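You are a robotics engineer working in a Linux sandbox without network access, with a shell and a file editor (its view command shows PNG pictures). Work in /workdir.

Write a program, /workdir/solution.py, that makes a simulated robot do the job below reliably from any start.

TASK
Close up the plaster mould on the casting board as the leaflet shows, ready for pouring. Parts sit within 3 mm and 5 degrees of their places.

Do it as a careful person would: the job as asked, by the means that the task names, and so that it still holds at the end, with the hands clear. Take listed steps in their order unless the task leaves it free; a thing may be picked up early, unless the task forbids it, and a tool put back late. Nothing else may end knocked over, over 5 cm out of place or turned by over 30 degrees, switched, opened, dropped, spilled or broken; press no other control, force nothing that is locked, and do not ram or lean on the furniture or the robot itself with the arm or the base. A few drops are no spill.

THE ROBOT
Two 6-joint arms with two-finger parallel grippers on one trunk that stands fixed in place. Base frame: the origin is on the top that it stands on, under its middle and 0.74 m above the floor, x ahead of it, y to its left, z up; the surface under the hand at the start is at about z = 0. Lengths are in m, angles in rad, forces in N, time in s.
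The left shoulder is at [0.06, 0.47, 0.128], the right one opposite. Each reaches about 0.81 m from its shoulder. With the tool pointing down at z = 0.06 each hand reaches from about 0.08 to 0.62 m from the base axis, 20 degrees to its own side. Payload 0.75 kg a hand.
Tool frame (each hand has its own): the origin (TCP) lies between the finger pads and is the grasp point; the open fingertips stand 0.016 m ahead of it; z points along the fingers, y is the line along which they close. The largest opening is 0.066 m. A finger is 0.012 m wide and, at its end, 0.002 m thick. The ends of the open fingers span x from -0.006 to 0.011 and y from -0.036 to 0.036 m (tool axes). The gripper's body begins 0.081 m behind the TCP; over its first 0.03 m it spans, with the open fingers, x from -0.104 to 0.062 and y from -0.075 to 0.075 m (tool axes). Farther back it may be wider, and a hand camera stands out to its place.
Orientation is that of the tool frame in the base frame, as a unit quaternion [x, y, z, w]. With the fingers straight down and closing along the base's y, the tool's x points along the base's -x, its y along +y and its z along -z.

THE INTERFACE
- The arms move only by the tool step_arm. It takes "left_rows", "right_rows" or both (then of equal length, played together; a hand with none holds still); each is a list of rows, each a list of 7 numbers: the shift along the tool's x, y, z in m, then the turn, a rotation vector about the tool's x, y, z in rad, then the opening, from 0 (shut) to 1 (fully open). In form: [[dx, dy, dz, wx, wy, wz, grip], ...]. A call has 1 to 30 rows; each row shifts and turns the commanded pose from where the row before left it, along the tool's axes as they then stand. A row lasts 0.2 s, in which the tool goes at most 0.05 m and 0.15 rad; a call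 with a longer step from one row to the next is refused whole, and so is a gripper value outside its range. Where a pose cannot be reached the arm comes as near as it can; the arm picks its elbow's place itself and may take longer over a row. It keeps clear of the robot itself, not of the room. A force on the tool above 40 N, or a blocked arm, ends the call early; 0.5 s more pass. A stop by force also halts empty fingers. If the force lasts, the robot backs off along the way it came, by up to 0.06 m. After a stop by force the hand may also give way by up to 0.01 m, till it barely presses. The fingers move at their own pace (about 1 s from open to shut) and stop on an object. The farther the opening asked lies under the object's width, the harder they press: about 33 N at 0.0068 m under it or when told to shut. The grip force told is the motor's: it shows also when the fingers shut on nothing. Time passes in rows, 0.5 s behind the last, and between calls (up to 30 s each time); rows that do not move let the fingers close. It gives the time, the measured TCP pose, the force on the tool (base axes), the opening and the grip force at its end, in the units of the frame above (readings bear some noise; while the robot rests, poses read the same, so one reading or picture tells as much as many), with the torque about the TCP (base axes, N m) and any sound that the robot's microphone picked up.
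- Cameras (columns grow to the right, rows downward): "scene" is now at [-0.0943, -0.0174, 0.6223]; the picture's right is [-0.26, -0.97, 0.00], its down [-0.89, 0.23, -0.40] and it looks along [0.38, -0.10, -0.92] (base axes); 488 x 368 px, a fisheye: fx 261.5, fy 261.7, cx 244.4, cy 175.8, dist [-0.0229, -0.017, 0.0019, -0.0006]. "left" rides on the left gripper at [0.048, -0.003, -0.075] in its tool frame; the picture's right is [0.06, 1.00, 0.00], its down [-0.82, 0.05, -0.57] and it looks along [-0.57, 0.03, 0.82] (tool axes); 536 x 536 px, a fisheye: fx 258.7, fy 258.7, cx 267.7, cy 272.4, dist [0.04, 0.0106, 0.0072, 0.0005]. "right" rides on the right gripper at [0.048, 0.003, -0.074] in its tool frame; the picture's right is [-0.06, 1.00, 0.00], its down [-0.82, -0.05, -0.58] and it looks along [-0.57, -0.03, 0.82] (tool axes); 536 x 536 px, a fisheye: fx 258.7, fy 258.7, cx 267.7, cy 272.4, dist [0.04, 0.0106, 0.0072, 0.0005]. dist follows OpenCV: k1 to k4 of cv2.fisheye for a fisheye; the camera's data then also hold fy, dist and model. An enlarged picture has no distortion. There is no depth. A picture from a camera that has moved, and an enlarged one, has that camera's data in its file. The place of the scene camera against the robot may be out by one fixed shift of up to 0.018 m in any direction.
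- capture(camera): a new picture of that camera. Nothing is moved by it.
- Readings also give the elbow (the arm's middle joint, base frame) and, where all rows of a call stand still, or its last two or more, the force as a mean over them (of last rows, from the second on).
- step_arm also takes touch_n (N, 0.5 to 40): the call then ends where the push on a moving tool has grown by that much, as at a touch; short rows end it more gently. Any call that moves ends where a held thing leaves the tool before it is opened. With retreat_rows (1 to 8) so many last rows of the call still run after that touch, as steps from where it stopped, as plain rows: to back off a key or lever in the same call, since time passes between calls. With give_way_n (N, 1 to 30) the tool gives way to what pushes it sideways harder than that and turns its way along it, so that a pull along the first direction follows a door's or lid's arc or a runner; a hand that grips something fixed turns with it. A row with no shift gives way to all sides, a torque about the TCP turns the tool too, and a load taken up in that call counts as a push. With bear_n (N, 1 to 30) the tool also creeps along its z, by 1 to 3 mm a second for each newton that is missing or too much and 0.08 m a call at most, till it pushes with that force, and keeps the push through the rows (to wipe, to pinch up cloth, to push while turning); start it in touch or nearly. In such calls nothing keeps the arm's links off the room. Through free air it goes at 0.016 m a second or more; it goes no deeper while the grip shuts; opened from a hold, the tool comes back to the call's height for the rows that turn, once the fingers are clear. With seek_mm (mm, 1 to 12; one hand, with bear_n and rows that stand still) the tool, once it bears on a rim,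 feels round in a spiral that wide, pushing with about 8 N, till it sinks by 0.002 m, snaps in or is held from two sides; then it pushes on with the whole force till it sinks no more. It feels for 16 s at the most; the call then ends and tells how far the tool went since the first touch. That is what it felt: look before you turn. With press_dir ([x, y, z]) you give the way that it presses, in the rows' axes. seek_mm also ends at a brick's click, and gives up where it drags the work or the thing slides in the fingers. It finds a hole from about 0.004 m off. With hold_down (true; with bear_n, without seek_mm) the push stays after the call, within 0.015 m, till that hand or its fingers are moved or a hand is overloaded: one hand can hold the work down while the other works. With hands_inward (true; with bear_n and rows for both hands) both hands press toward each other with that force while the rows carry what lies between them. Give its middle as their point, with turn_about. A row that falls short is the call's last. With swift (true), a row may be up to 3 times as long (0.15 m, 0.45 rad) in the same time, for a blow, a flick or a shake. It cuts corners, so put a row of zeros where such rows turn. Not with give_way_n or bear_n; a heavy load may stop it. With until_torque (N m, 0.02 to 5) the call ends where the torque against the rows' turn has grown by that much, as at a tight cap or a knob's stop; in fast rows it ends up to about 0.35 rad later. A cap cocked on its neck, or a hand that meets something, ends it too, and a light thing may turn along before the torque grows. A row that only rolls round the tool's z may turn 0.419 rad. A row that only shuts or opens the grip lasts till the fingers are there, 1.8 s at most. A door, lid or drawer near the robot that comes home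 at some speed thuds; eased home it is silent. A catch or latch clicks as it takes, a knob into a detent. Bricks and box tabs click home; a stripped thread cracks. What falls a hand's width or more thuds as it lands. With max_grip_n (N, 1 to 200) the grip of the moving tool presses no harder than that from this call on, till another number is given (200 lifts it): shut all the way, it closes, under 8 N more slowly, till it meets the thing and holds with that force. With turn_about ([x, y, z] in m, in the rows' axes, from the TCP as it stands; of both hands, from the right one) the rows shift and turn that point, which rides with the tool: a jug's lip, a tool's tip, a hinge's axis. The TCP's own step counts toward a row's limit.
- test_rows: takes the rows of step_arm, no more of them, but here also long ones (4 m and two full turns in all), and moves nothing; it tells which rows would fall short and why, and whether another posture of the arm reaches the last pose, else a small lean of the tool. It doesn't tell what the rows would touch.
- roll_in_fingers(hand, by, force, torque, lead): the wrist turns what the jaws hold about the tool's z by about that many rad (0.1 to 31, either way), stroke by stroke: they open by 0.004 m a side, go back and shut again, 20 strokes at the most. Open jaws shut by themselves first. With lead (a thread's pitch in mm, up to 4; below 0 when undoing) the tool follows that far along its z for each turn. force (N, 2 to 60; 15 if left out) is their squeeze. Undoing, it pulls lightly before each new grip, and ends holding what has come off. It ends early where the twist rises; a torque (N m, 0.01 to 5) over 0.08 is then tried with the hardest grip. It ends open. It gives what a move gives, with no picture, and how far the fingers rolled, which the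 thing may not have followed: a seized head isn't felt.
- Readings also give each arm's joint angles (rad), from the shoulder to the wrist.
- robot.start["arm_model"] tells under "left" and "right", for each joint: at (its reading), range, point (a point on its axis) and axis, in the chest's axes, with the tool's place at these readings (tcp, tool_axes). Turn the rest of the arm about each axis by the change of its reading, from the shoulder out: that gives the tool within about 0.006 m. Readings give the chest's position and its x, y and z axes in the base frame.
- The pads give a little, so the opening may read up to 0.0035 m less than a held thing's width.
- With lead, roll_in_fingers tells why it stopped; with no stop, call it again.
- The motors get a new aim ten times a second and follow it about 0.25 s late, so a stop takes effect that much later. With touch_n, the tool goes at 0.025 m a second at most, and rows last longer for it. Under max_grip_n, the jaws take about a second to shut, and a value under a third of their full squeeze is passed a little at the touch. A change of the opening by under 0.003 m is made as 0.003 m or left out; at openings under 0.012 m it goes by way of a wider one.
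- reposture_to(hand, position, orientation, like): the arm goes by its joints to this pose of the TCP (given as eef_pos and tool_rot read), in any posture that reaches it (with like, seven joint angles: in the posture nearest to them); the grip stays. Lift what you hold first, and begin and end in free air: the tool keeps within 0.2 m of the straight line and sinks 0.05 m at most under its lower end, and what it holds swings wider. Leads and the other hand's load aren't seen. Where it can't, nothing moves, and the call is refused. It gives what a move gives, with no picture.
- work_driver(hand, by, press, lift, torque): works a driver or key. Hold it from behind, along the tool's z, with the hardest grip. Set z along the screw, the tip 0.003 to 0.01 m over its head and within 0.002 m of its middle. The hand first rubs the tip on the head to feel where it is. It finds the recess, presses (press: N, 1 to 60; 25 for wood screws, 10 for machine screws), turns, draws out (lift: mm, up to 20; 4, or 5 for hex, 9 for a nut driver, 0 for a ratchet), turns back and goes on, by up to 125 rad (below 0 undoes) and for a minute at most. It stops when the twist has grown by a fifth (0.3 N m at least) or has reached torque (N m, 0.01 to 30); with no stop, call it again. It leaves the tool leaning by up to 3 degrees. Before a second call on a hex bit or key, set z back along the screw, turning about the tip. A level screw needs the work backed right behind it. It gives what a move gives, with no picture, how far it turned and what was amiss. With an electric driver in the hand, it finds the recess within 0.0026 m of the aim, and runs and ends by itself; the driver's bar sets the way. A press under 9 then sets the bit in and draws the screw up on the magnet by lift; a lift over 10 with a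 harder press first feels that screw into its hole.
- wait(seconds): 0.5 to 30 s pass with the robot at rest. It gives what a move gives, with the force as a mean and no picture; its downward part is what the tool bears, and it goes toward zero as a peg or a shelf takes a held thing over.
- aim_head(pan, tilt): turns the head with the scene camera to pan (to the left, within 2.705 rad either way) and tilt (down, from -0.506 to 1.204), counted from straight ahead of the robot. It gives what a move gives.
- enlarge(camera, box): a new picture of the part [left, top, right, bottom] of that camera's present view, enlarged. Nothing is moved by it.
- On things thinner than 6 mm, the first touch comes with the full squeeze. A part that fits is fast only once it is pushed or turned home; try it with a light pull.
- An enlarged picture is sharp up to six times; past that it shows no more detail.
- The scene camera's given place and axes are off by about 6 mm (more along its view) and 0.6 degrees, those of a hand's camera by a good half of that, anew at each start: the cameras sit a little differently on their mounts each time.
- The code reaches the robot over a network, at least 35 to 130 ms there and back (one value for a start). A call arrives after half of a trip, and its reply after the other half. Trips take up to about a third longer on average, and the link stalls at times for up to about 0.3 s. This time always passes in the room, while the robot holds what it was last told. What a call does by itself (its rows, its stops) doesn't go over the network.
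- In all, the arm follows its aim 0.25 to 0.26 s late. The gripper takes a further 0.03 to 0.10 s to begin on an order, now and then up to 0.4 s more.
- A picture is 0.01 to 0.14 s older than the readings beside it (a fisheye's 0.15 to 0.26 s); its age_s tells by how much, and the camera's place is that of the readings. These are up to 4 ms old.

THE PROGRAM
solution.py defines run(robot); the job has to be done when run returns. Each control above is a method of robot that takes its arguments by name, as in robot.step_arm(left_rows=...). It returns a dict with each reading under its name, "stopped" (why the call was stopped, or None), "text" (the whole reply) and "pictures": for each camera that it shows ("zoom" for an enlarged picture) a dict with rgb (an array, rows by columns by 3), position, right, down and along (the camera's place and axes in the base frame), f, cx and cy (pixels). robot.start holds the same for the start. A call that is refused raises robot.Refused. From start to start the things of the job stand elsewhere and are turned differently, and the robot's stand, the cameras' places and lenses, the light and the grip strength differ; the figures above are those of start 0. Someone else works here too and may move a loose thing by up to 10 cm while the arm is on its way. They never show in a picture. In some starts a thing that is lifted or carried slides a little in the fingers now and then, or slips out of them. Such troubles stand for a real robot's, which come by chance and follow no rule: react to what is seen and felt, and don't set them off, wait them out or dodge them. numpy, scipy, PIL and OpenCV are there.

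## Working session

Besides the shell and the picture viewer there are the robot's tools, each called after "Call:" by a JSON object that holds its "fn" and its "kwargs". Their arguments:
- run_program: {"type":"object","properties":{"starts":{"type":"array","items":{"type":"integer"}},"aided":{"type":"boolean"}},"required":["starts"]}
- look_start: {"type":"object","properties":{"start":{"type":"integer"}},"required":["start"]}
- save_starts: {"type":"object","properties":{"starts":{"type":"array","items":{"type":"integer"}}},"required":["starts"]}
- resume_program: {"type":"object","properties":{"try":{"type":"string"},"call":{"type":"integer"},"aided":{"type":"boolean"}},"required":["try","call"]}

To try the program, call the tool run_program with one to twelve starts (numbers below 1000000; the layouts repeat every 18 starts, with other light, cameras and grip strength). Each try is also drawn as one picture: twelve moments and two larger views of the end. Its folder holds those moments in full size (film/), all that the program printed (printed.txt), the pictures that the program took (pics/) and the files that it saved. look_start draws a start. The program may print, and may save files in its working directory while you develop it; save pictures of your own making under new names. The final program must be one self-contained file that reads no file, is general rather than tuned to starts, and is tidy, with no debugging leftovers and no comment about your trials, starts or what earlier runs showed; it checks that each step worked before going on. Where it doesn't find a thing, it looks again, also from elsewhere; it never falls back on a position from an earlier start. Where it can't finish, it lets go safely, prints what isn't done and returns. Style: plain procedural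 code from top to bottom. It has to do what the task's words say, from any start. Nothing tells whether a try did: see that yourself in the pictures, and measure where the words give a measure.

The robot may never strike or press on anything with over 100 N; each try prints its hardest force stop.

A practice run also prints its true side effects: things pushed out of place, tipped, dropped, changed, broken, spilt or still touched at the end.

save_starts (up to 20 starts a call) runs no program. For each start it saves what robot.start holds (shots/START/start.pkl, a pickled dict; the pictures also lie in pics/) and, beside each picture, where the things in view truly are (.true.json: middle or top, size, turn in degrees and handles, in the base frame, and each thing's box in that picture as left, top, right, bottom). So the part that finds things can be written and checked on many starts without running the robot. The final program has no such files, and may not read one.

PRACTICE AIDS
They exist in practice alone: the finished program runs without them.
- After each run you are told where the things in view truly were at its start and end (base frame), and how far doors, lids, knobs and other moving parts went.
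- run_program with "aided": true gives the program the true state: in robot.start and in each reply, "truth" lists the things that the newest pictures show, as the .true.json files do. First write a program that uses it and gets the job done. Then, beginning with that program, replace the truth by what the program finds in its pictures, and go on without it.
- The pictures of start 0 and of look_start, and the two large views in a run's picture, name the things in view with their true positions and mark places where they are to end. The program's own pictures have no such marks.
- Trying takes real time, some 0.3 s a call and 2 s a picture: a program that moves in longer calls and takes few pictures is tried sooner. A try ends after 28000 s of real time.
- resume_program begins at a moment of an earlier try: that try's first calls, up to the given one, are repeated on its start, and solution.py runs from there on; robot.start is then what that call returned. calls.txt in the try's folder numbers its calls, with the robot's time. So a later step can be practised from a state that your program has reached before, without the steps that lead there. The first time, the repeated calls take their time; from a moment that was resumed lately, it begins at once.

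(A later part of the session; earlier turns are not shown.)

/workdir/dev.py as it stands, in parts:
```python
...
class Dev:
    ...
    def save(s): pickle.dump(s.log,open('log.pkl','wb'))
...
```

View /workdir/runs/042_start1015/film.png

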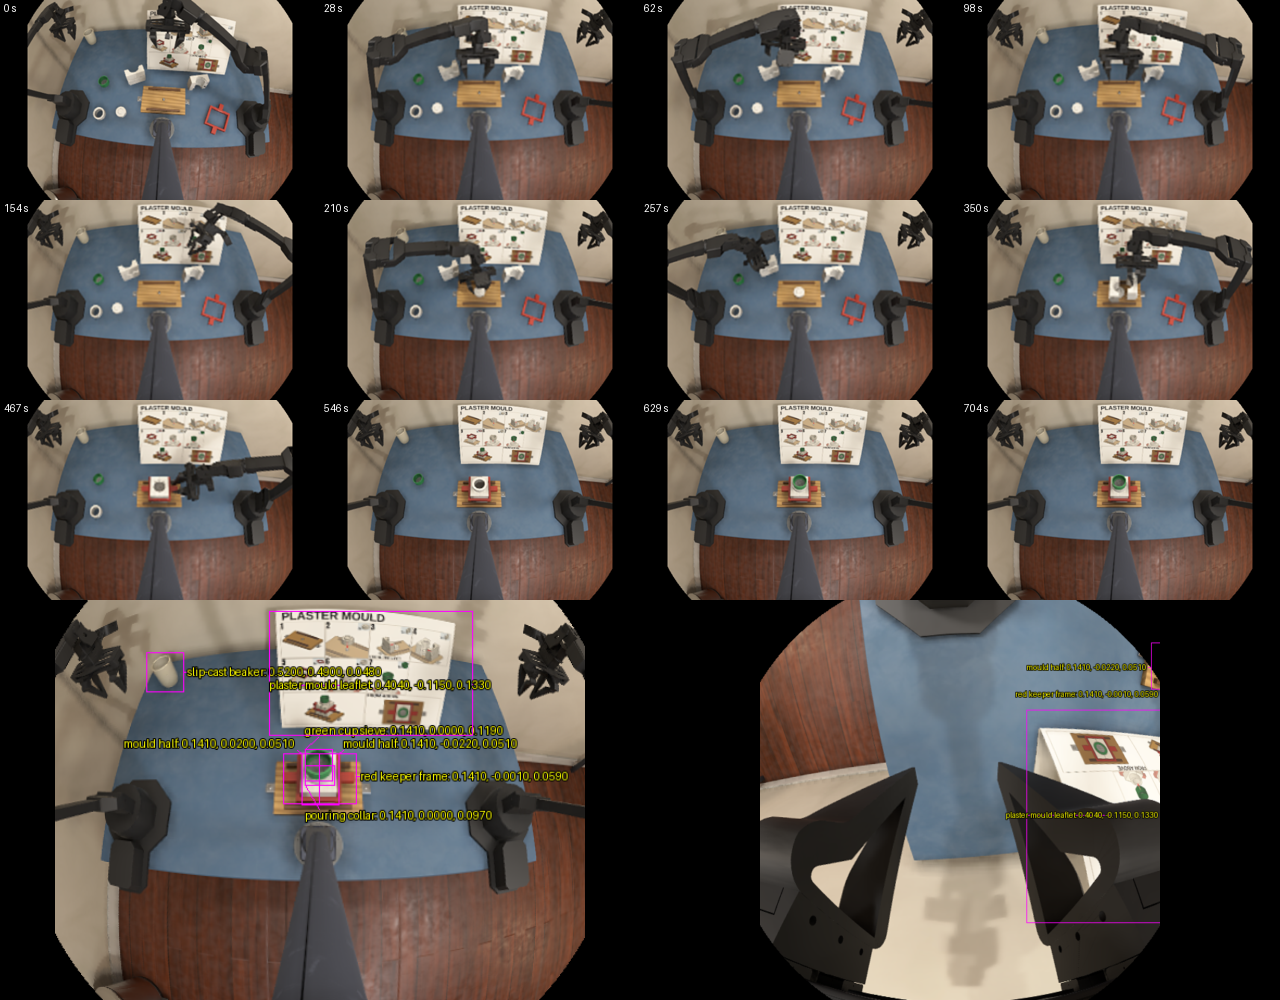

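View /workdir/runs/042_start1013/film.png

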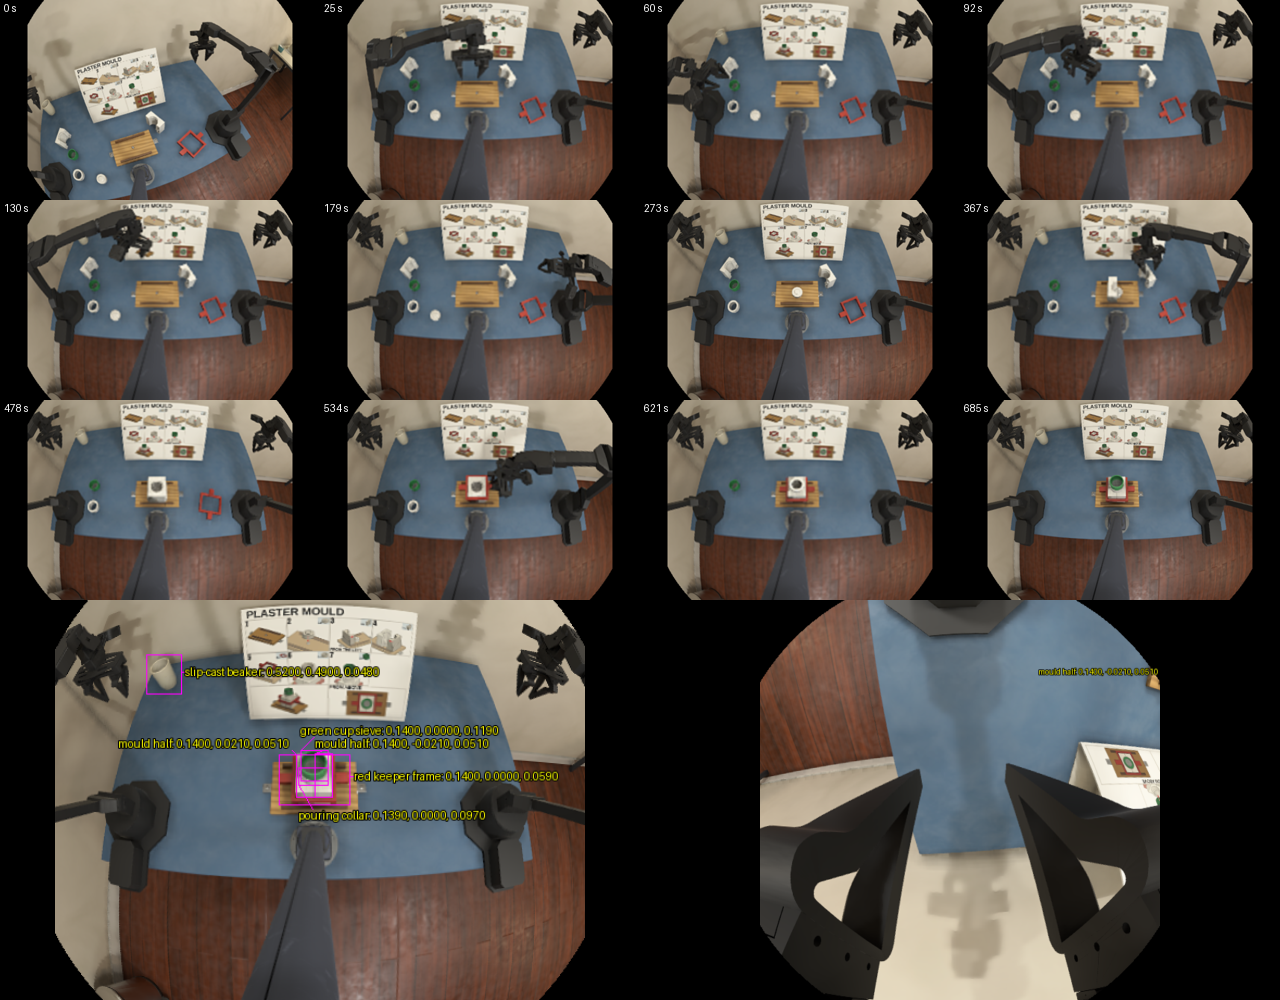

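View /workdir/runs/042_start1010/film.png

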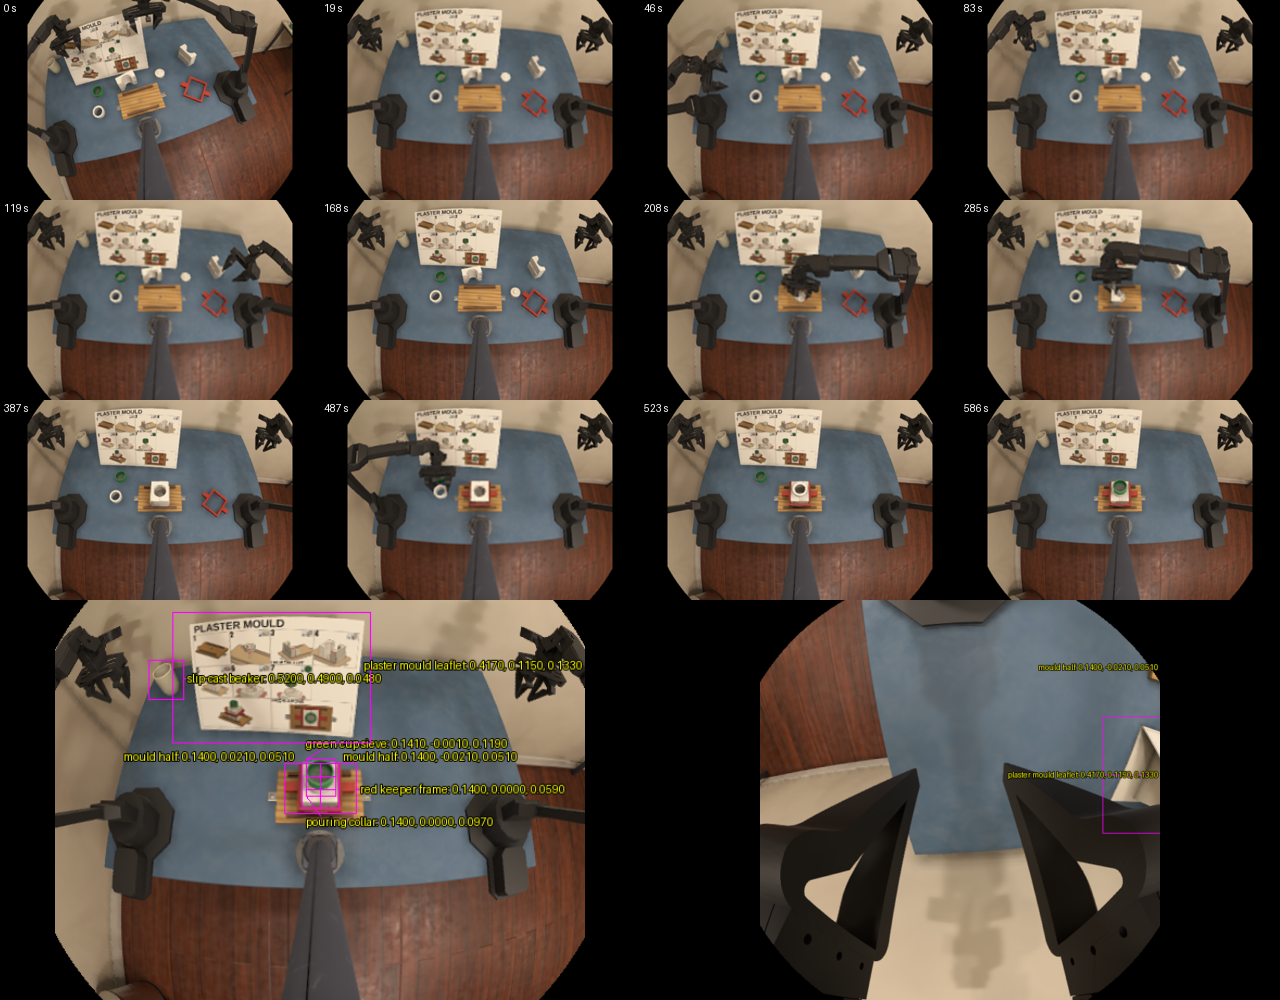

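```bash
cd /workdir && ls runs/042_start1015 && for s in 041_start1008 042_start1009 042_start1010 042_start1011 042_start1012 042_start1013 042_start1014 042_start1015 042_start1016 042_start1017; do echo == $s; cat runs/$s/printed.txt; done; head -5 runs/042_start1015/calls.txt; grep -il "thud" runs/04[12]_*/calls.txt
```

```text
calls.txt
film
film.png
pics
printed.txt
solution.py
== 041_start1008
The mould is closed up.
== 042_start1009
The mould is closed up.
== 042_start1010
Setback: the foot is not where it was.
The mould is closed up.
== 042_start1011
The mould is closed up.
== 042_start1012
The mould is closed up.
== 042_start1013
Setback: the left arm was stopped: out of reach.
The mould is closed up.
== 042_start1014
The mould is closed up.
== 042_start1015
Setback: the sieve does not sit right.
The mould is closed up.
== 042_start1016
The mould is closed up.
== 042_start1017
The mould is closed up.
1 1.2 s step_arm
2 2.1 s step_arm
3 3.1 s step_arm
4 8.2 s step_arm
5 9.4 s aim_head
```

```bash
cd /workdir && ls runs/042_start1015/film; ls runs/042_start1015/pics | grep png | tail -40; awk '$2>590' runs/042_start1015/calls.txt | tr '\n' ';' | cut -c1-3500; echo; grep -v "s step_arm$\|s capture$\|s enlarge$\|s aim_head$\|s wait$\|s test_rows$" runs/042_start1013/calls.txt | head -30; grep -n "does not sit right" -B25 -A10 solution.py | head -150
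```

```text
00_0s.png
01_28s.png
02_62s.png
03_98s.png
04_154s.png
05_210s.png
06_257s.png
07_350s.png
08_467s.png
09_546s.png
10_629s.png
11_704s.png
262_left.png
266_scene.png
270_right.png
279_right.png
291_right.png
296_right.png
304_right.png
330_right.png
339_right.png
342_scene.png
346_right.png
355_right.png
368_right.png
374_right.png
380_right.png
415_right.png
418_scene.png
423_left.png
432_left.png
444_left.png
449_left.png
454_left.png
471_left.png
474_scene.png
477_left.png
486_left.png
497_left.png
503_left.png
510_left.png
520_left.png
526_left.png
546_left.png
549_scene.png
552_left.png
556_left.png
565_left.png
578_left.png
581_left.png
587_left.png
606_left.png
473 590.1 s step_arm;474 591.0 s step_arm;475 591.8 s step_arm;476 593.4 s step_arm;477 594.3 s step_arm;478 595.4 s wait;479 595.6 s capture;480 597.5 s step_arm;481 598.3 s step_arm;482 599.2 s step_arm;483 600.1 s step_arm;484 601.2 s wait;485 601.3 s capture;486 603.2 s step_arm;487 604.0 s step_arm;488 604.9 s step_arm;489 605.8 s step_arm;490 606.6 s step_arm;491 607.5 s step_arm;492 608.3 s step_arm;493 609.1 s step_arm;494 610.0 s step_arm;495 610.9 s step_arm;496 611.7 s step_arm;497 612.5 s step_arm;498 613.4 s step_arm;499 614.2 s step_arm;500 615.5 s step_arm;501 616.5 s step_arm;502 619.1 s step_arm;503 620.3 s wait;504 620.4 s capture;505 623.1 s wait;506 629.0 s step_arm;507 629.1 s capture;508 634.6 s step_arm;509 635.8 s wait;510 635.9 s capture;511 642.1 s step_arm;512 647.9 s step_arm;513 649.1 s wait;514 649.2 s capture;515 650.4 s step_arm;516 651.3 s step_arm;517 652.1 s step_arm;518 653.0 s step_arm;519 653.9 s step_arm;520 654.8 s step_arm;521 655.6 s step_arm;522 656.7 s wait;523 656.8 s capture;524 658.1 s step_arm;525 658.9 s step_arm;526 659.8 s step_arm;527 660.6 s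 step_arm;528 661.4 s step_arm;529 662.3 s step_arm;530 663.1 s step_arm;531 664.9 s step_arm;532 666.3 s step_arm;533 667.6 s step_arm;534 668.7 s wait;535 668.8 s capture;536 670.1 s step_arm;537 671.2 s wait;538 671.4 s capture;539 673.2 s step_arm;540 674.0 s step_arm;541 674.9 s step_arm;542 675.8 s step_arm;543 677.0 s wait;544 677.1 s capture;545 679.0 s step_arm;546 679.8 s step_arm;547 680.7 s step_arm;548 681.5 s step_arm;549 682.4 s step_arm;550 683.2 s step_arm;551 684.1 s step_arm;552 684.9 s step_arm;553 685.8 s step_arm;554 686.6 s step_arm;555 687.4 s step_arm;556 688.3 s step_arm;557 689.1 s step_arm;558 690.0 s step_arm;559 691.2 s step_arm;560 692.3 s step_arm;561 694.9 s step_arm;562 696.1 s wait;563 696.2 s capture;564 698.8 s wait;565 704.1 s step_arm;

1611-def advance(cell):
1612-    """Do the next thing that the job needs."""
1613-    for arm in cell.arms:
1614-        if not arm.measured:
1615-            measure_arm(cell, arm)
1616-            cell.things["stand"] = pose(arm.errors[:3])
1617-            return
1618-    for name in PARTS[len(cell.seated):]:
1619-        if name not in cell.things:
1620-            search_with_hands(cell, name)
1621-    name = PARTS[len(cell.seated)]
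1622-    if name not in cell.things:
1623-        raise Setback(f"the {name} is not to be seen")
1624-    middle = middle_of(name, cell.things[name])
1625-    if over_board(cell, middle):
1626-        arm = min(cell.arms, key=lambda arm: norm(middle - arm.shoulder))
1627-        if inspect(cell, arm, name):
1628-            return cell.seated.append(name)
1629-        park(cell, arm)
1630-    move, to_seat = next_move(cell)
1631-    take(cell, move)
1632-    if not to_seat:
1633-        return put_on_table(cell, move.arm, move.place)
1634-    put_in_seat(cell, move.arm, move.place)
1635-    if not inspect(cell, move.arm, name):
1636:        raise Setback(f"the {name} does not sit right")
1637-    cell.seated.append(name)
1638-
1639-
1640-def free_the_hands(cell):
1641-    if "board" in cell.things:
1642-        for arm in cell.arms:
1643-            free_the_hand(cell, arm)
1644-
1645-
1646-def attempt(cell, *steps):
```

```bash
cd /workdir && python3 - <<'E'
from PIL import Image
import glob
d='runs/042_start1015/pics/'
fs=['526_left.png','546_left.png','549_scene.png','552_left.png','556_left.png','565_left.png','578_left.png','606_left.png']
W=400
im=Image.new('RGB',(4*W,2*W))
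for i,f in enumerate(fs):
    a=Image.open(d+f).convert('RGB')
    if 'left' in f: a=a.crop((110,110,430,430))
    else: a=a.crop((180,110,300,230))
    im.paste(a.resize((W,W),Image.LANCZOS),((i%4)*W,(i//4)*W))
im.save('/tmp/m1015.png')
E
sed -n 1646,1670p solution.py
```

```text
def attempt(cell, *steps):
    """Do these steps till one goes wrong; tells whether all went well. A hold that went wrong is shunned later."""
    try:
        for step in steps:
            step(cell)
    except (Setback, cell.robot.Refused) as trouble:
        print(f"Setback: {trouble}.")
        cell.mishaps.append(tool_of(min(cell.arms, key=lambda arm: arm.parked)))
        return False
    return True


def run(robot):
    arms = [make_arm(robot.start, "left", 1), make_arm(robot.start, "right", -1)]
    cell = SimpleNamespace(robot=robot, arms=arms, head_error=np.eye(4), things={"stand": np.eye(4)}, lost={},
                           seated=[], mishaps=[])
    for _ in range(MOST_ROUNDS):
        if len(cell.seated) == len(PARTS) or len(cell.mishaps) >= MOST_SETBACKS:
            break
        attempt(cell, free_the_hands, survey, advance)
    for _ in range(4):
        if attempt(cell, free_the_hands):
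            break
    missing = [name for name in PARTS if name not in cell.seated or not sits_right(cell, name, MM)]
    print(f"Not done: {', '.join(missing)} not in place." if missing else "The mould is closed up.")
```

View /tmp/m1015.png

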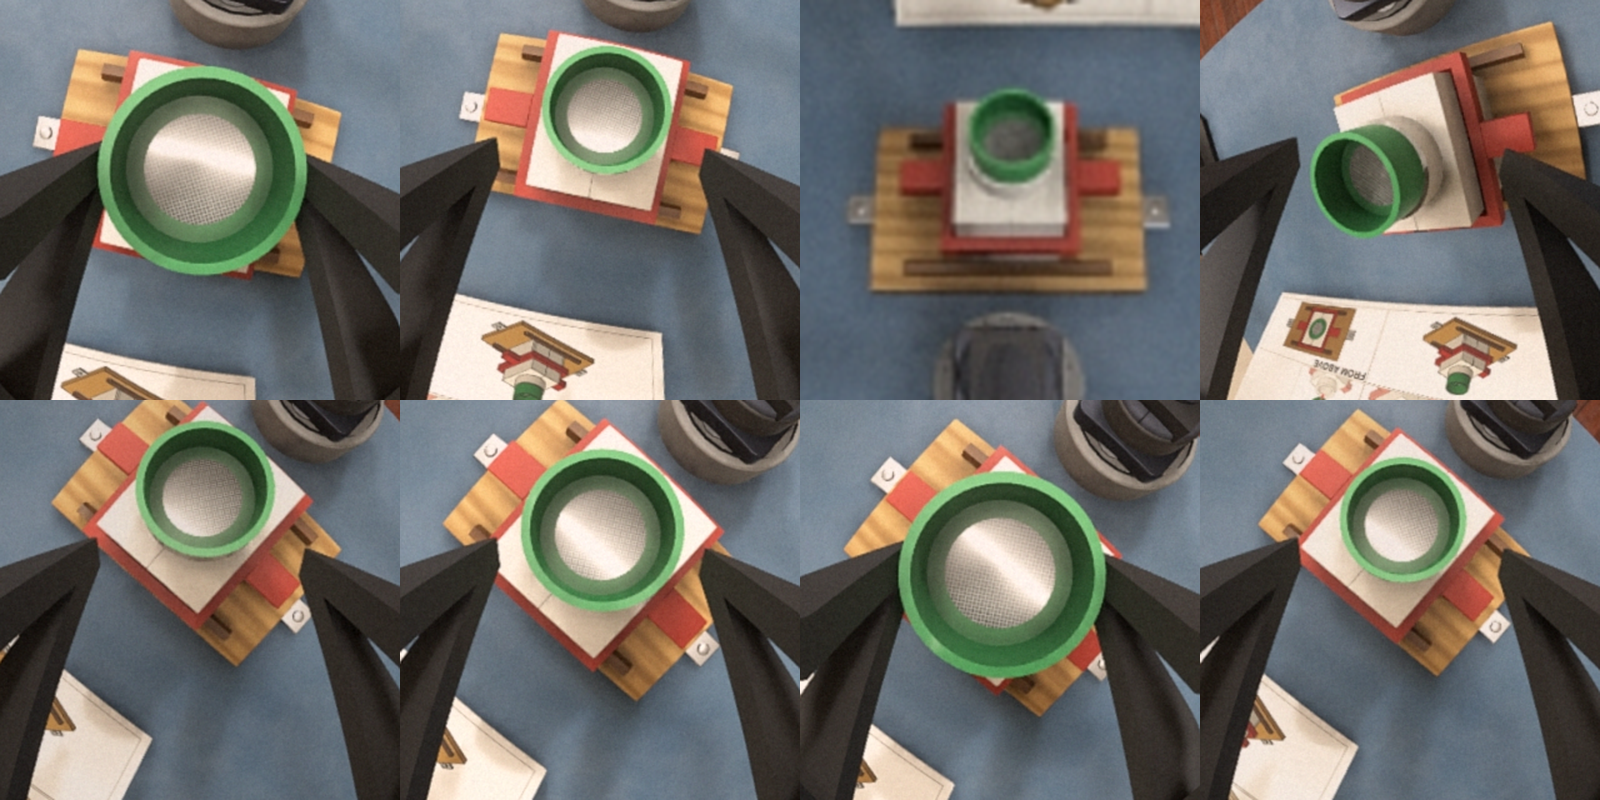

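Call:
{"fn": "run_program", "kwargs": {"starts": [31007,47112,58230,60411,73529,88846,90153,123460,234577,345689,456792,567805], "aided": false}}

```text
start 31007: the program ran to its end; ended at 675 s after 562 calls; force stops 0; side effects: none; picture: runs/043_start31007/film.png
truly, at the start (base frame, m): plaster foot piece middle [0.149, 0.245, 0.011], turned -82.0 degrees; mould half middle [0.228, -0.234, 0.039], turned -107.0 degrees; mould half middle [0.306, 0.285, 0.039], turned 73.0 degrees; red keeper frame middle [0.034, -0.228, 0.007], turned -126.0 degrees; pouring collar middle [0.057, 0.182, 0.013], turned -25.0 degrees; green cup sieve middle [0.087, 0.338, 0.017], turned -167.0 degrees; plaster mould leaflet middle [0.415, -0.077, 0.133], turned -90.0 degrees; slip-cast beaker middle [0.52, 0.49, 0.048], turned -90.0 degrees
truly, at the end (base frame, m): mould half middle [0.14, -0.02, 0.051], turned -90.0 degrees; mould half middle [0.14, 0.022, 0.051], turned 90.0 degrees; red keeper frame middle [0.14, 0.001, 0.059], turned 90.0 degrees; pouring collar middle [0.14, 0.001, 0.097], turned -22.0 degrees; green cup sieve middle [0.139, 0.001, 0.119], turned -103.0 degrees; slip-cast beaker middle [0.52, 0.49, 0.048], turned -90.0 degrees; plaster mould leaflet middle [0.415, -0.077, 0.133], turned -90.0 degrees
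Setback: the left half is not where it was.
Setback: the left arm was stopped: stopped in row 6 (left hand): the held thing left the tool; the commanded pose is now the measured one.
The left half is not in the fingers.
The mould is closed up.

start 47112: the program ran to its end; ended at 682 s after 526 calls; force stops 0; side effects: none; picture: runs/043_start47112/film.png
truly, at the start (base frame, m): plaster foot piece middle [0.261, 0.097, 0.011], turned 90.0 degrees; mould half middle [0.266, -0.166, 0.039], turned -6.0 degrees; mould half middle [0.114, 0.278, 0.039], turned -10.0 degrees; red keeper frame middle [0.13, -0.293, 0.007], turned -28.0 degrees; pouring collar middle [0.08, 0.175, 0.013], turned 111.0 degrees; green cup sieve middle [0.366, 0.311, 0.017], turned -110.0 degrees; slip-cast beaker middle [0.52, 0.49, 0.048], turned -90.0 degrees; plaster mould leaflet middle [0.429, -0.058, 0.133], turned -85.0 degrees
truly, at the end (base frame, m): mould half middle [0.14, -0.021, 0.051], turned -90.0 degrees; mould half middle [0.14, 0.021, 0.051], turned 89.0 degrees; red keeper frame middle [0.14, 0.0, 0.059], turned -91.0 degrees; pouring collar middle [0.139, 0.001, 0.097], turned 112.0 degrees; green cup sieve middle [0.14, 0.0, 0.119], turned -110.0 degrees; slip-cast beaker middle [0.52, 0.49, 0.048], turned -90.0 degrees
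The mould is closed up.

start 58230: the program ran to its end; ended at 686 s after 544 calls; force stops 0; side effects: none; picture: runs/043_start58230/film.png
truly, at the start (base frame, m): plaster foot piece middle [0.154, 0.163, 0.011], turned 132.0 degrees; mould half middle [0.184, -0.339, 0.039], turned 102.0 degrees; mould half middle [0.11, 0.252, 0.039], turned -103.0 degrees; red keeper frame middle [0.078, -0.211, 0.007], turned 10.0 degrees; pouring collar middle [0.013, 0.167, 0.013], turned -171.0 degrees; green cup sieve middle [0.219, 0.402, 0.017], turned -70.0 degrees; plaster mould leaflet middle [0.422, 0.098, 0.133], turned -87.0 degrees; slip-cast beaker middle [0.52, 0.49, 0.048], turned -90.0 degrees
truly, at the end (base frame, m): mould half middle [0.14, -0.021, 0.051], turned -89.0 degrees; mould half middle [0.14, 0.021, 0.051], turned 91.0 degrees; red keeper frame middle [0.14, 0.0, 0.059], turned -89.0 degrees; pouring collar middle [0.14, 0.0, 0.097], turned -171.0 degrees; green cup sieve middle [0.14, -0.001, 0.119], turned -69.0 degrees; slip-cast beaker middle [0.52, 0.49, 0.048], turned -90.0 degrees; plaster mould leaflet middle [0.422, 0.098, 0.133], turned -87.0 degrees
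Setback: the right half is not where it was.
The mould is closed up.

start 60411: the program ran to its end; ended at 601 s after 482 calls; force stops 0; side effects: none; picture: runs/043_start60411/film.png
truly, at the start (base frame, m): plaster foot piece middle [0.317, 0.235, 0.011], turned 93.0 degrees; mould half middle [0.153, -0.34, 0.039], turned 151.0 degrees; mould half middle [0.247, 0.032, 0.039], turned -1.0 degrees; red keeper frame middle [0.043, -0.212, 0.007], turned -169.0 degrees; pouring collar middle [0.129, 0.317, 0.013], turned 58.0 degrees; green cup sieve middle [0.013, 0.264, 0.017], turned 61.0 degrees; slip-cast beaker middle [0.52, 0.49, 0.048], turned -90.0 degrees; plaster mould leaflet middle [0.399, -0.052, 0.133], turned -93.0 degrees
truly, at the end (base frame, m): mould half middle [0.14, -0.022, 0.051], turned -89.0 degrees; mould half middle [0.14, 0.02, 0.051], turned 91.0 degrees; red keeper frame middle [0.139, -0.001, 0.059], turned 91.0 degrees; pouring collar middle [0.139, -0.001, 0.097], turned 118.0 degrees; green cup sieve middle [0.139, -0.001, 0.119], turned 100.0 degrees; slip-cast beaker middle [0.52, 0.49, 0.048], turned -90.0 degrees
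The mould is closed up.

start 73529: the program ran to its end; ended at 708 s after 546 calls; force stops 0; side effects: none; picture: runs/043_start73529/film.png
truly, at the start (base frame, m): plaster foot piece middle [0.004, 0.128, 0.011], turned -83.0 degrees; mould half middle [0.275, -0.266, 0.039], turned 122.0 degrees; mould half middle [0.128, 0.179, 0.039], turned -84.0 degrees; red keeper frame middle [0.049, -0.205, 0.007], turned 161.0 degrees; pouring collar middle [0.238, 0.158, 0.013], turned -29.0 degrees; green cup sieve middle [0.1, 0.312, 0.017], turned -61.0 degrees; plaster mould leaflet middle [0.401, 0.065, 0.133], turned -90.0 degrees; slip-cast beaker middle [0.52, 0.49, 0.048], turned -90.0 degrees
truly, at the end (base frame, m): mould half middle [0.14, -0.02, 0.051], turned -90.0 degrees; mould half middle [0.14, 0.022, 0.051], turned 90.0 degrees; red keeper frame middle [0.139, 0.0, 0.059], turned 90.0 degrees; pouring collar middle [0.14, 0.0, 0.097], turned 61.0 degrees; green cup sieve middle [0.14, -0.001, 0.119], turned 11.0 degrees; slip-cast beaker middle [0.52, 0.49, 0.048], turned -90.0 degrees; plaster mould leaflet middle [0.401, 0.065, 0.133], turned -90.0 degrees
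The mould is closed up.

start 88846: the program ran to its end; ended at 647 s after 523 calls; force stops 0; side effects: none; picture: runs/043_start88846/film.png
truly, at the start (base frame, m): plaster foot piece middle [0.005, 0.136, 0.011], turned -103.0 degrees; mould half middle [0.156, -0.289, 0.039], turned -83.0 degrees; mould half middle [0.155, 0.24, 0.039], turned 22.0 degrees; red keeper frame middle [0.015, -0.193, 0.007], turned 99.0 degrees; pouring collar middle [0.064, 0.254, 0.013], turned -4.0 degrees; green cup sieve middle [0.312, 0.334, 0.017], turned 85.0 degrees; plaster mould leaflet middle [0.435, 0.02, 0.133], turned -102.0 degrees; slip-cast beaker middle [0.52, 0.49, 0.048], turned -90.0 degrees
truly, at the end (base frame, m): mould half middle [0.14, -0.02, 0.051], turned -89.0 degrees; mould half middle [0.139, 0.022, 0.051], turned 91.0 degrees; red keeper frame middle [0.14, 0.0, 0.059], turned 91.0 degrees; pouring collar middle [0.14, 0.001, 0.097], turned -5.0 degrees; green cup sieve middle [0.14, 0.001, 0.119], turned 84.0 degrees; slip-cast beaker middle [0.52, 0.49, 0.048], turned -90.0 degrees
The mould is closed up.

start 90153: the program ran to its end; ended at 591 s after 505 calls; force stops 0; side effects: none; picture: runs/043_start90153/film.png
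truly, at the start (base frame, m): plaster foot piece middle [0.026, 0.107, 0.011], turned 165.0 degrees; mould half middle [0.221, -0.331, 0.039], turned -173.0 degrees; mould half middle [0.24, 0.137, 0.039], turned -142.0 degrees; red keeper frame middle [0.038, -0.3, 0.007], turned -159.0 degrees; pouring collar middle [0.197, 0.265, 0.013], turned 174.0 degrees; green cup sieve middle [0.08, 0.293, 0.017], turned -8.0 degrees; slip-cast beaker middle [0.52, 0.49, 0.048], turned -90.0 degrees; plaster mould leaflet middle [0.424, 0.051, 0.133], turned -89.0 degrees
truly, at the end (base frame, m): mould half middle [0.14, -0.02, 0.051], turned -90.0 degrees; mould half middle [0.14, 0.022, 0.051], turned 90.0 degrees; red keeper frame middle [0.14, 0.0, 0.059], turned 90.0 degrees; pouring collar middle [0.14, 0.0, 0.097], turned -142.0 degrees; green cup sieve middle [0.14, 0.0, 0.119], turned 33.0 degrees; slip-cast beaker middle [0.52, 0.49, 0.048], turned -90.0 degrees
The mould is closed up.

start 123460: the program ran to its end; ended at 629 s after 533 calls; force stops 0; side effects: none; picture: runs/043_start123460/film.png
truly, at the start (base frame, m): plaster foot piece middle [0.005, 0.136, 0.011], turned -103.0 degrees; mould half middle [0.156, -0.289, 0.039], turned -83.0 degrees; mould half middle [0.155, 0.24, 0.039], turned 22.0 degrees; red keeper frame middle [0.015, -0.193, 0.007], turned 99.0 degrees; pouring collar middle [0.064, 0.254, 0.013], turned -4.0 degrees; green cup sieve middle [0.312, 0.334, 0.017], turned 84.0 degrees; slip-cast beaker middle [0.52, 0.49, 0.048], turned -90.0 degrees
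truly, at the end (base frame, m): mould half middle [0.14, -0.021, 0.051], turned -90.0 degrees; mould half middle [0.139, 0.021, 0.051], turned 90.0 degrees; red keeper frame middle [0.139, -0.001, 0.059], turned 90.0 degrees; pouring collar middle [0.139, 0.0, 0.097], turned -4.0 degrees; green cup sieve middle [0.139, 0.0, 0.119], turned 86.0 degrees; slip-cast beaker middle [0.52, 0.49, 0.048], turned -90.0 degrees
The mould is closed up.

start 234577: the program ran to its end; ended at 720 s after 568 calls; force stops 0; side effects: none; picture: runs/043_start234577/film.png
truly, at the start (base frame, m): plaster foot piece middle [0.05, 0.153, 0.011], turned -12.0 degrees; mould half middle [0.231, -0.241, 0.039], turned 61.0 degrees; mould half middle [0.18, 0.331, 0.039], turned 32.0 degrees; red keeper frame middle [0.045, -0.306, 0.007], turned 170.0 degrees; pouring collar middle [0.055, 0.339, 0.013], turned -64.0 degrees; green cup sieve middle [0.162, 0.162, 0.017], turned 33.0 degrees; slip-cast beaker middle [0.52, 0.49, 0.048], turned -90.0 degrees; plaster mould leaflet middle [0.382, 0.079, 0.133], turned -89.0 degrees
truly, at the end (base frame, m): mould half middle [0.139, -0.021, 0.051], turned -90.0 degrees; mould half middle [0.139, 0.021, 0.051], turned 90.0 degrees; red keeper frame middle [0.139, 0.0, 0.059], turned 90.0 degrees; pouring collar middle [0.14, 0.0, 0.097], turned -19.0 degrees; green cup sieve middle [0.139, -0.001, 0.119], turned 60.0 degrees; slip-cast beaker middle [0.52, 0.49, 0.048], turned -90.0 degrees; plaster mould leaflet middle [0.382, 0.079, 0.133], turned -89.0 degrees
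The mould is closed up.

start 345689: the program ran to its end; ended at 691 s after 521 calls; force stops 0; side effects: none; picture: runs/043_start345689/film.png
truly, at the start (base frame, m): plaster foot piece middle [0.004, 0.128, 0.011], turned -83.0 degrees; mould half middle [0.275, -0.266, 0.039], turned 122.0 degrees; mould half middle [0.128, 0.179, 0.039], turned -84.0 degrees; red keeper frame middle [0.049, -0.205, 0.007], turned 161.0 degrees; pouring collar middle [0.238, 0.158, 0.013], turned -29.0 degrees; green cup sieve middle [0.1, 0.312, 0.017], turned -61.0 degrees; slip-cast beaker middle [0.52, 0.49, 0.048], turned -90.0 degrees; plaster mould leaflet middle [0.401, 0.065, 0.133], turned -90.0 degrees
truly, at the end (base frame, m): mould half middle [0.14, -0.022, 0.051], turned -90.0 degrees; mould half middle [0.14, 0.02, 0.051], turned 90.0 degrees; red keeper frame middle [0.14, -0.001, 0.059], turned 90.0 degrees; pouring collar middle [0.14, -0.001, 0.097], turned 60.0 degrees; green cup sieve middle [0.14, -0.002, 0.119], turned 9.0 degrees; slip-cast beaker middle [0.52, 0.49, 0.048], turned -90.0 degrees
Setback: the left half is not where it was.
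The mould is closed up.

start 456792: the program ran to its end; ended at 697 s after 546 calls; force stops 0; side effects: none; picture: runs/043_start456792/film.png
truly, at the start (base frame, m): plaster foot piece middle [0.261, 0.097, 0.011], turned 90.0 degrees; mould half middle [0.266, -0.166, 0.039], turned -6.0 degrees; mould half middle [0.114, 0.278, 0.039], turned -10.0 degrees; red keeper frame middle [0.13, -0.293, 0.007], turned -28.0 degrees; pouring collar middle [0.08, 0.175, 0.013], turned 111.0 degrees; green cup sieve middle [0.366, 0.311, 0.017], turned -110.0 degrees; slip-cast beaker middle [0.52, 0.49, 0.048], turned -90.0 degrees; plaster mould leaflet middle [0.429, -0.058, 0.133], turned -85.0 degrees
truly, at the end (base frame, m): plaster foot piece middle [0.14, 0.0, 0.023], turned 150.0 degrees; mould half middle [0.14, -0.021, 0.051], turned -90.0 degrees; mould half middle [0.14, 0.021, 0.051], turned 90.0 degrees; red keeper frame middle [0.141, -0.001, 0.059], turned -90.0 degrees; pouring collar middle [0.14, 0.0, 0.097], turned 111.0 degrees; green cup sieve middle [0.14, 0.0, 0.119], turned -101.0 degrees; slip-cast beaker middle [0.52, 0.49, 0.048], turned -90.0 degrees
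Setback: the collar does not sit right.
The mould is closed up.

start 567805: the program ran to its end; ended at 648 s after 527 calls; force stops 0; side effects: none; picture: runs/043_start567805/film.png
truly, at the start (base frame, m): plaster foot piece middle [0.247, 0.051, 0.011], turned 78.0 degrees; mould half middle [0.243, -0.158, 0.039], turned 32.0 degrees; mould half middle [0.248, 0.229, 0.039], turned 151.0 degrees; red keeper frame middle [0.07, -0.251, 0.007], turned 82.0 degrees; pouring collar middle [0.018, 0.151, 0.013], turned 69.0 degrees; green cup sieve middle [0.314, 0.382, 0.017], turned 97.0 degrees; slip-cast beaker middle [0.52, 0.49, 0.048], turned -90.0 degrees
truly, at the end (base frame, m): mould half middle [0.139, -0.021, 0.051], turned -90.0 degrees; mould half middle [0.14, 0.021, 0.051], turned 90.0 degrees; red keeper frame middle [0.14, 0.0, 0.059], turned -90.0 degrees; pouring collar middle [0.14, 0.0, 0.097], turned 68.0 degrees; green cup sieve middle [0.141, -0.001, 0.119], turned 96.0 degrees; slip-cast beaker middle [0.52, 0.49, 0.048], turned -90.0 degrees
The mould is closed up.
```

```bash
cd /workdir && grep -n -i "open(\|pickle\|truth\|import \|#DEV\|debug\|start [0-9]\|trial\|earlier\|print(" solution.py; sed -n 1,110p solution.py
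```

```text
6:from types import SimpleNamespace
8:import cv2
9:import numpy as np
10:from scipy.optimize import least_squares
11:from scipy.spatial.transform import Rotation
491:    """For many trial poses at once: how well edges and coloured patches match the view."""
902:def rough_poses(view, shape, trials, reach, hiders):
903:    """The trial poses, each shifted by up to reach to where it looks most like the view; the best first."""
906:    for T in trials:
924:def recognise(cell, view, name, trials, reach, freedom):
925:    """The same, starting from the best of these trial poses."""
926:    rough = rough_poses(view, shape_of(name), trials, reach, others_of(cell, [name]))
927:    return refined(cell, view, name, rough[0], reach, freedom) if rough else (0, trials[0])
1015:        trials = [spun(name, spot, turns) for turns in range(len(shape.stances))]
1016:        trials += [seats_for(cell, name)[:2]] if name == PARTS[len(cell.seated)] and spot is last else []
1017:        fits = [recognise(cell, view, name, group, 0.04, LEVEL) for group in trials]
1578:        print(f"The {arm.held} is not in the fingers.")
1652:        print(f"Setback: {trouble}.")
1670:    print(f"Not done: {', '.join(missing)} not in place." if missing else "The mould is closed up.")
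"""Close up the plaster mould: foot piece, left half, right half, keeper frame, collar, sieve.

The head camera finds the things on the table. Each arm then measures its own errors against the
board with its hand camera, which also guides every grasp, guides every placing and checks the result.
"""
from types import SimpleNamespace

import cv2
import numpy as np
from scipy.optimize import least_squares
from scipy.spatial.transform import Rotation

MM = 0.001
DEG = np.pi / 180
UP = np.array([0.0, 0.0, 1.0])


class Setback(Exception):
    """Something went wrong that a fresh look and another attempt may put right."""


# ---------------------------------------------------------------- poses (4 x 4, single or stacked)

inverse = np.linalg.inv


def joined(turn, place):
    place = np.asarray(place, float)
    T = np.zeros((*np.broadcast_shapes(turn.shape[:-2], place.shape[:-1]), 4, 4))
    T[..., :3, :3], T[..., :3, 3], T[..., 3, 3] = turn, place, 1
    return T


def about(axis, angle):
    return Rotation.from_rotvec(np.multiply.outer(angle, np.eye(3)[axis])).as_matrix()


def pose(place=(0, 0, 0), turn=(0, 0, 0)):
    return joined(Rotation.from_rotvec(turn).as_matrix(), place)


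def upright(x, y, z=0.0, yaw=0.0):
    return joined(about(2, yaw), (x, y, z))


def carried(T, points):
    return points @ T[:3, :3].T + T[:3, 3]


def raised(T, by):
    return joined(T[..., :3, :3], T[..., :3, 3] + by * UP)


def backed(T, by):
    return joined(T[..., :3, :3], T[..., :3, 3] - by * T[..., :3, 2])


def moved(T, step):
    """T shifted by step[:3] and turned by step[3:] about its own origin, along the outer axes."""
    return joined(Rotation.from_rotvec(step[..., 3:]).as_matrix() @ T[:3, :3], T[:3, 3] + step[..., :3])


def about_point(step, pivot):
    """The motion that turns by step[3:] about the pivot and shifts by step[:3]."""
    return moved(pose(pivot), step) @ pose(-pivot)


def gap(A, B):
    """The step that moves A onto B."""
    turn = Rotation.from_matrix(B[..., :3, :3] @ np.swapaxes(A[..., :3, :3], -1, -2)).as_rotvec()
    return np.concatenate([B[..., :3, 3] - A[..., :3, 3], turn], axis=-1)


def yaw_of(T):
    return np.arctan2(T[..., 1, 0] - T[..., 0, 1], T[..., 0, 0] + T[..., 1, 1])


def tilt_of(T):
    return np.arccos(np.clip(T[2, 2], -1, 1))


def wrapped(angle):
    return (angle + np.pi) % (2 * np.pi) - np.pi


def norm(v):
    return np.linalg.norm(v, axis=-1)


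# ---------------------------------------------------------------- shapes (drawn in mm)

def line(a, b):
    """Points along an edge, each followed by the edge's direction."""
    a, b = np.array(a, float), np.array(b, float)
    n = max(1, round(norm(b - a) / 2.5))
    along = (np.arange(n)[:, None] + 0.5) / n
    return np.c_[(a + along * (b - a)) * MM, np.tile((b - a) / norm(b - a), (n, 1))]


def chain(*corners):
    return np.vstack([line(a, b) for a, b in zip(corners, corners[1:])])


def oblong(x0, x1, y0, y1, z):
    return chain((x0, y0, z), (x1, y0, z), (x1, y1, z), (x0, y1, z), (x0, y0, z))


def block(x0, x1, y0, y1, z0, z1):
    posts = [line((x, y, z0), (x, y, z1)) for x in (x0, x1) for y in (y0, y1)]
    return np.vstack([oblong(x0, x1, y0, y1, z0), oblong(x0, x1, y0, y1, z1), *posts])
```

View /workdir/runs/043_start31007/film.png

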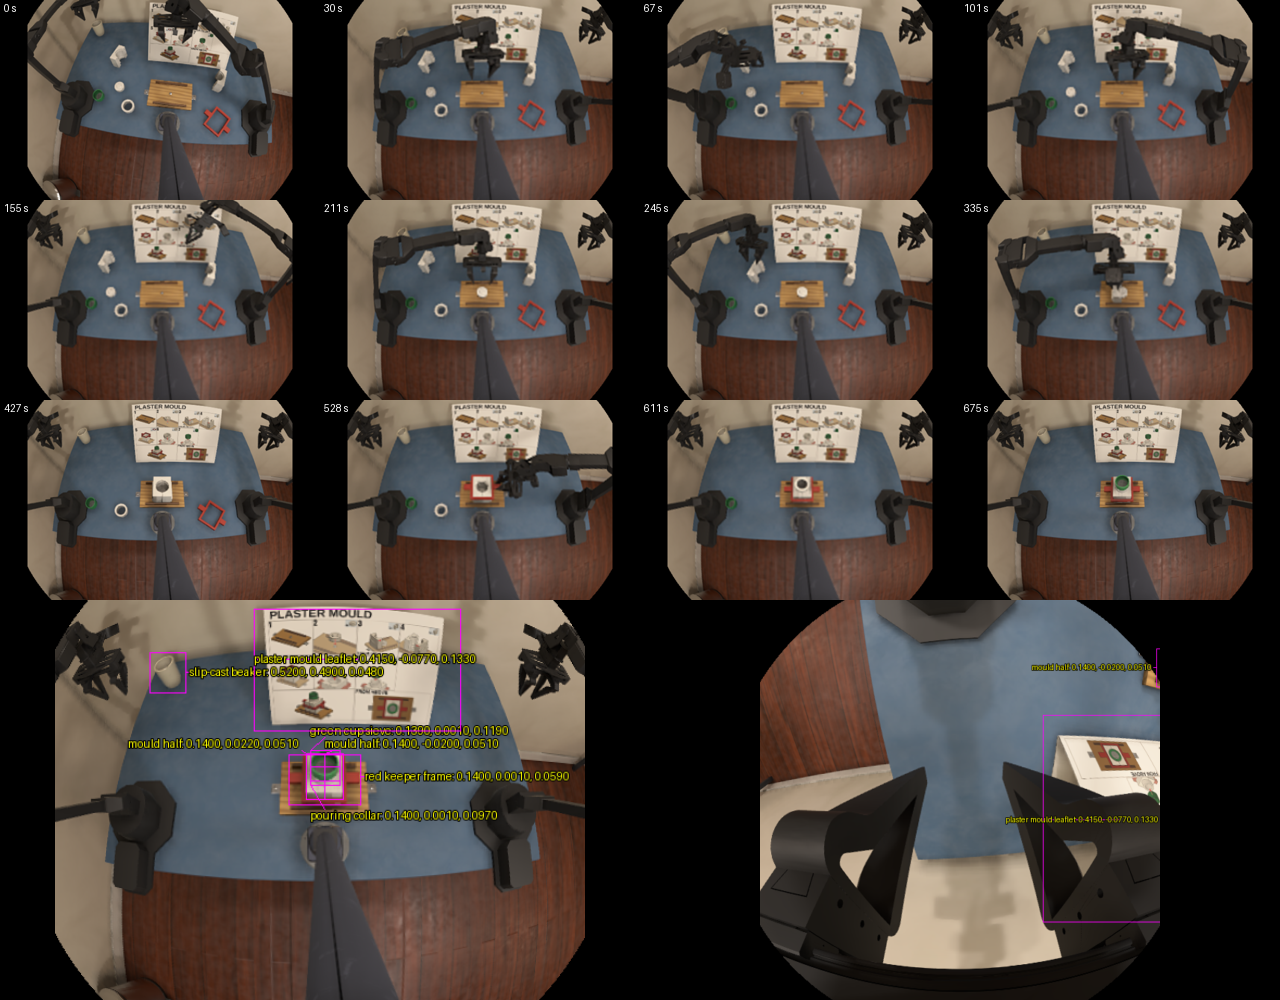

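View /workdir/runs/043_start456792/film.png

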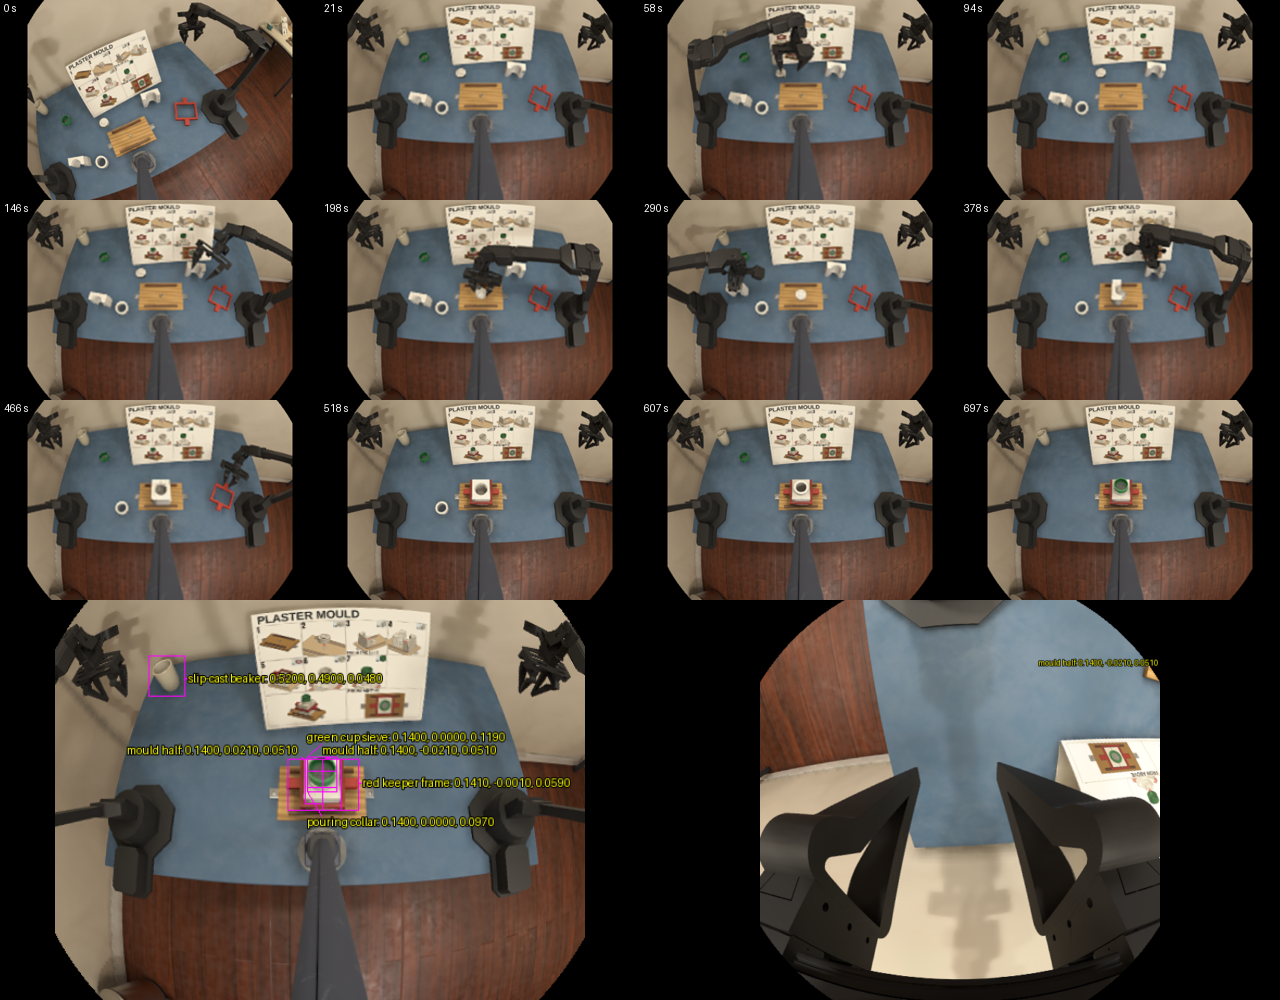

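```bash
cd /workdir && cmp solution.py runs/043_start567805/solution.py && cmp solution.py runs/041_start1000/solution.py && echo identical; for d in runs/04[123]_*; do grep -v "closed up" $d/printed.txt | sed "s|^|$(basename $d): |"; done
```

```text
identical
041_start1000: Setback: the foot is not where it was.
041_start1003: Setback: the right arm was stopped: stopped in row 9 (right hand): the held thing left the tool; the commanded pose is now the measured one.
041_start1003: The frame is not in the fingers.
041_start1004: Setback: the left half is not where it was.
041_start1006: Setback: the foot does not lie as it seemed to.
042_start1010: Setback: the foot is not where it was.
042_start1013: Setback: the left arm was stopped: out of reach.
042_start1015: Setback: the sieve does not sit right.
043_start31007: Setback: the left half is not where it was.
043_start31007: Setback: the left arm was stopped: stopped in row 6 (left hand): the held thing left the tool; the commanded pose is now the measured one.
043_start31007: The left half is not in the fingers.
043_start345689: Setback: the left half is not where it was.
043_start456792: Setback: the collar does not sit right.
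043_start58230: Setback: the right half is not where it was.
```

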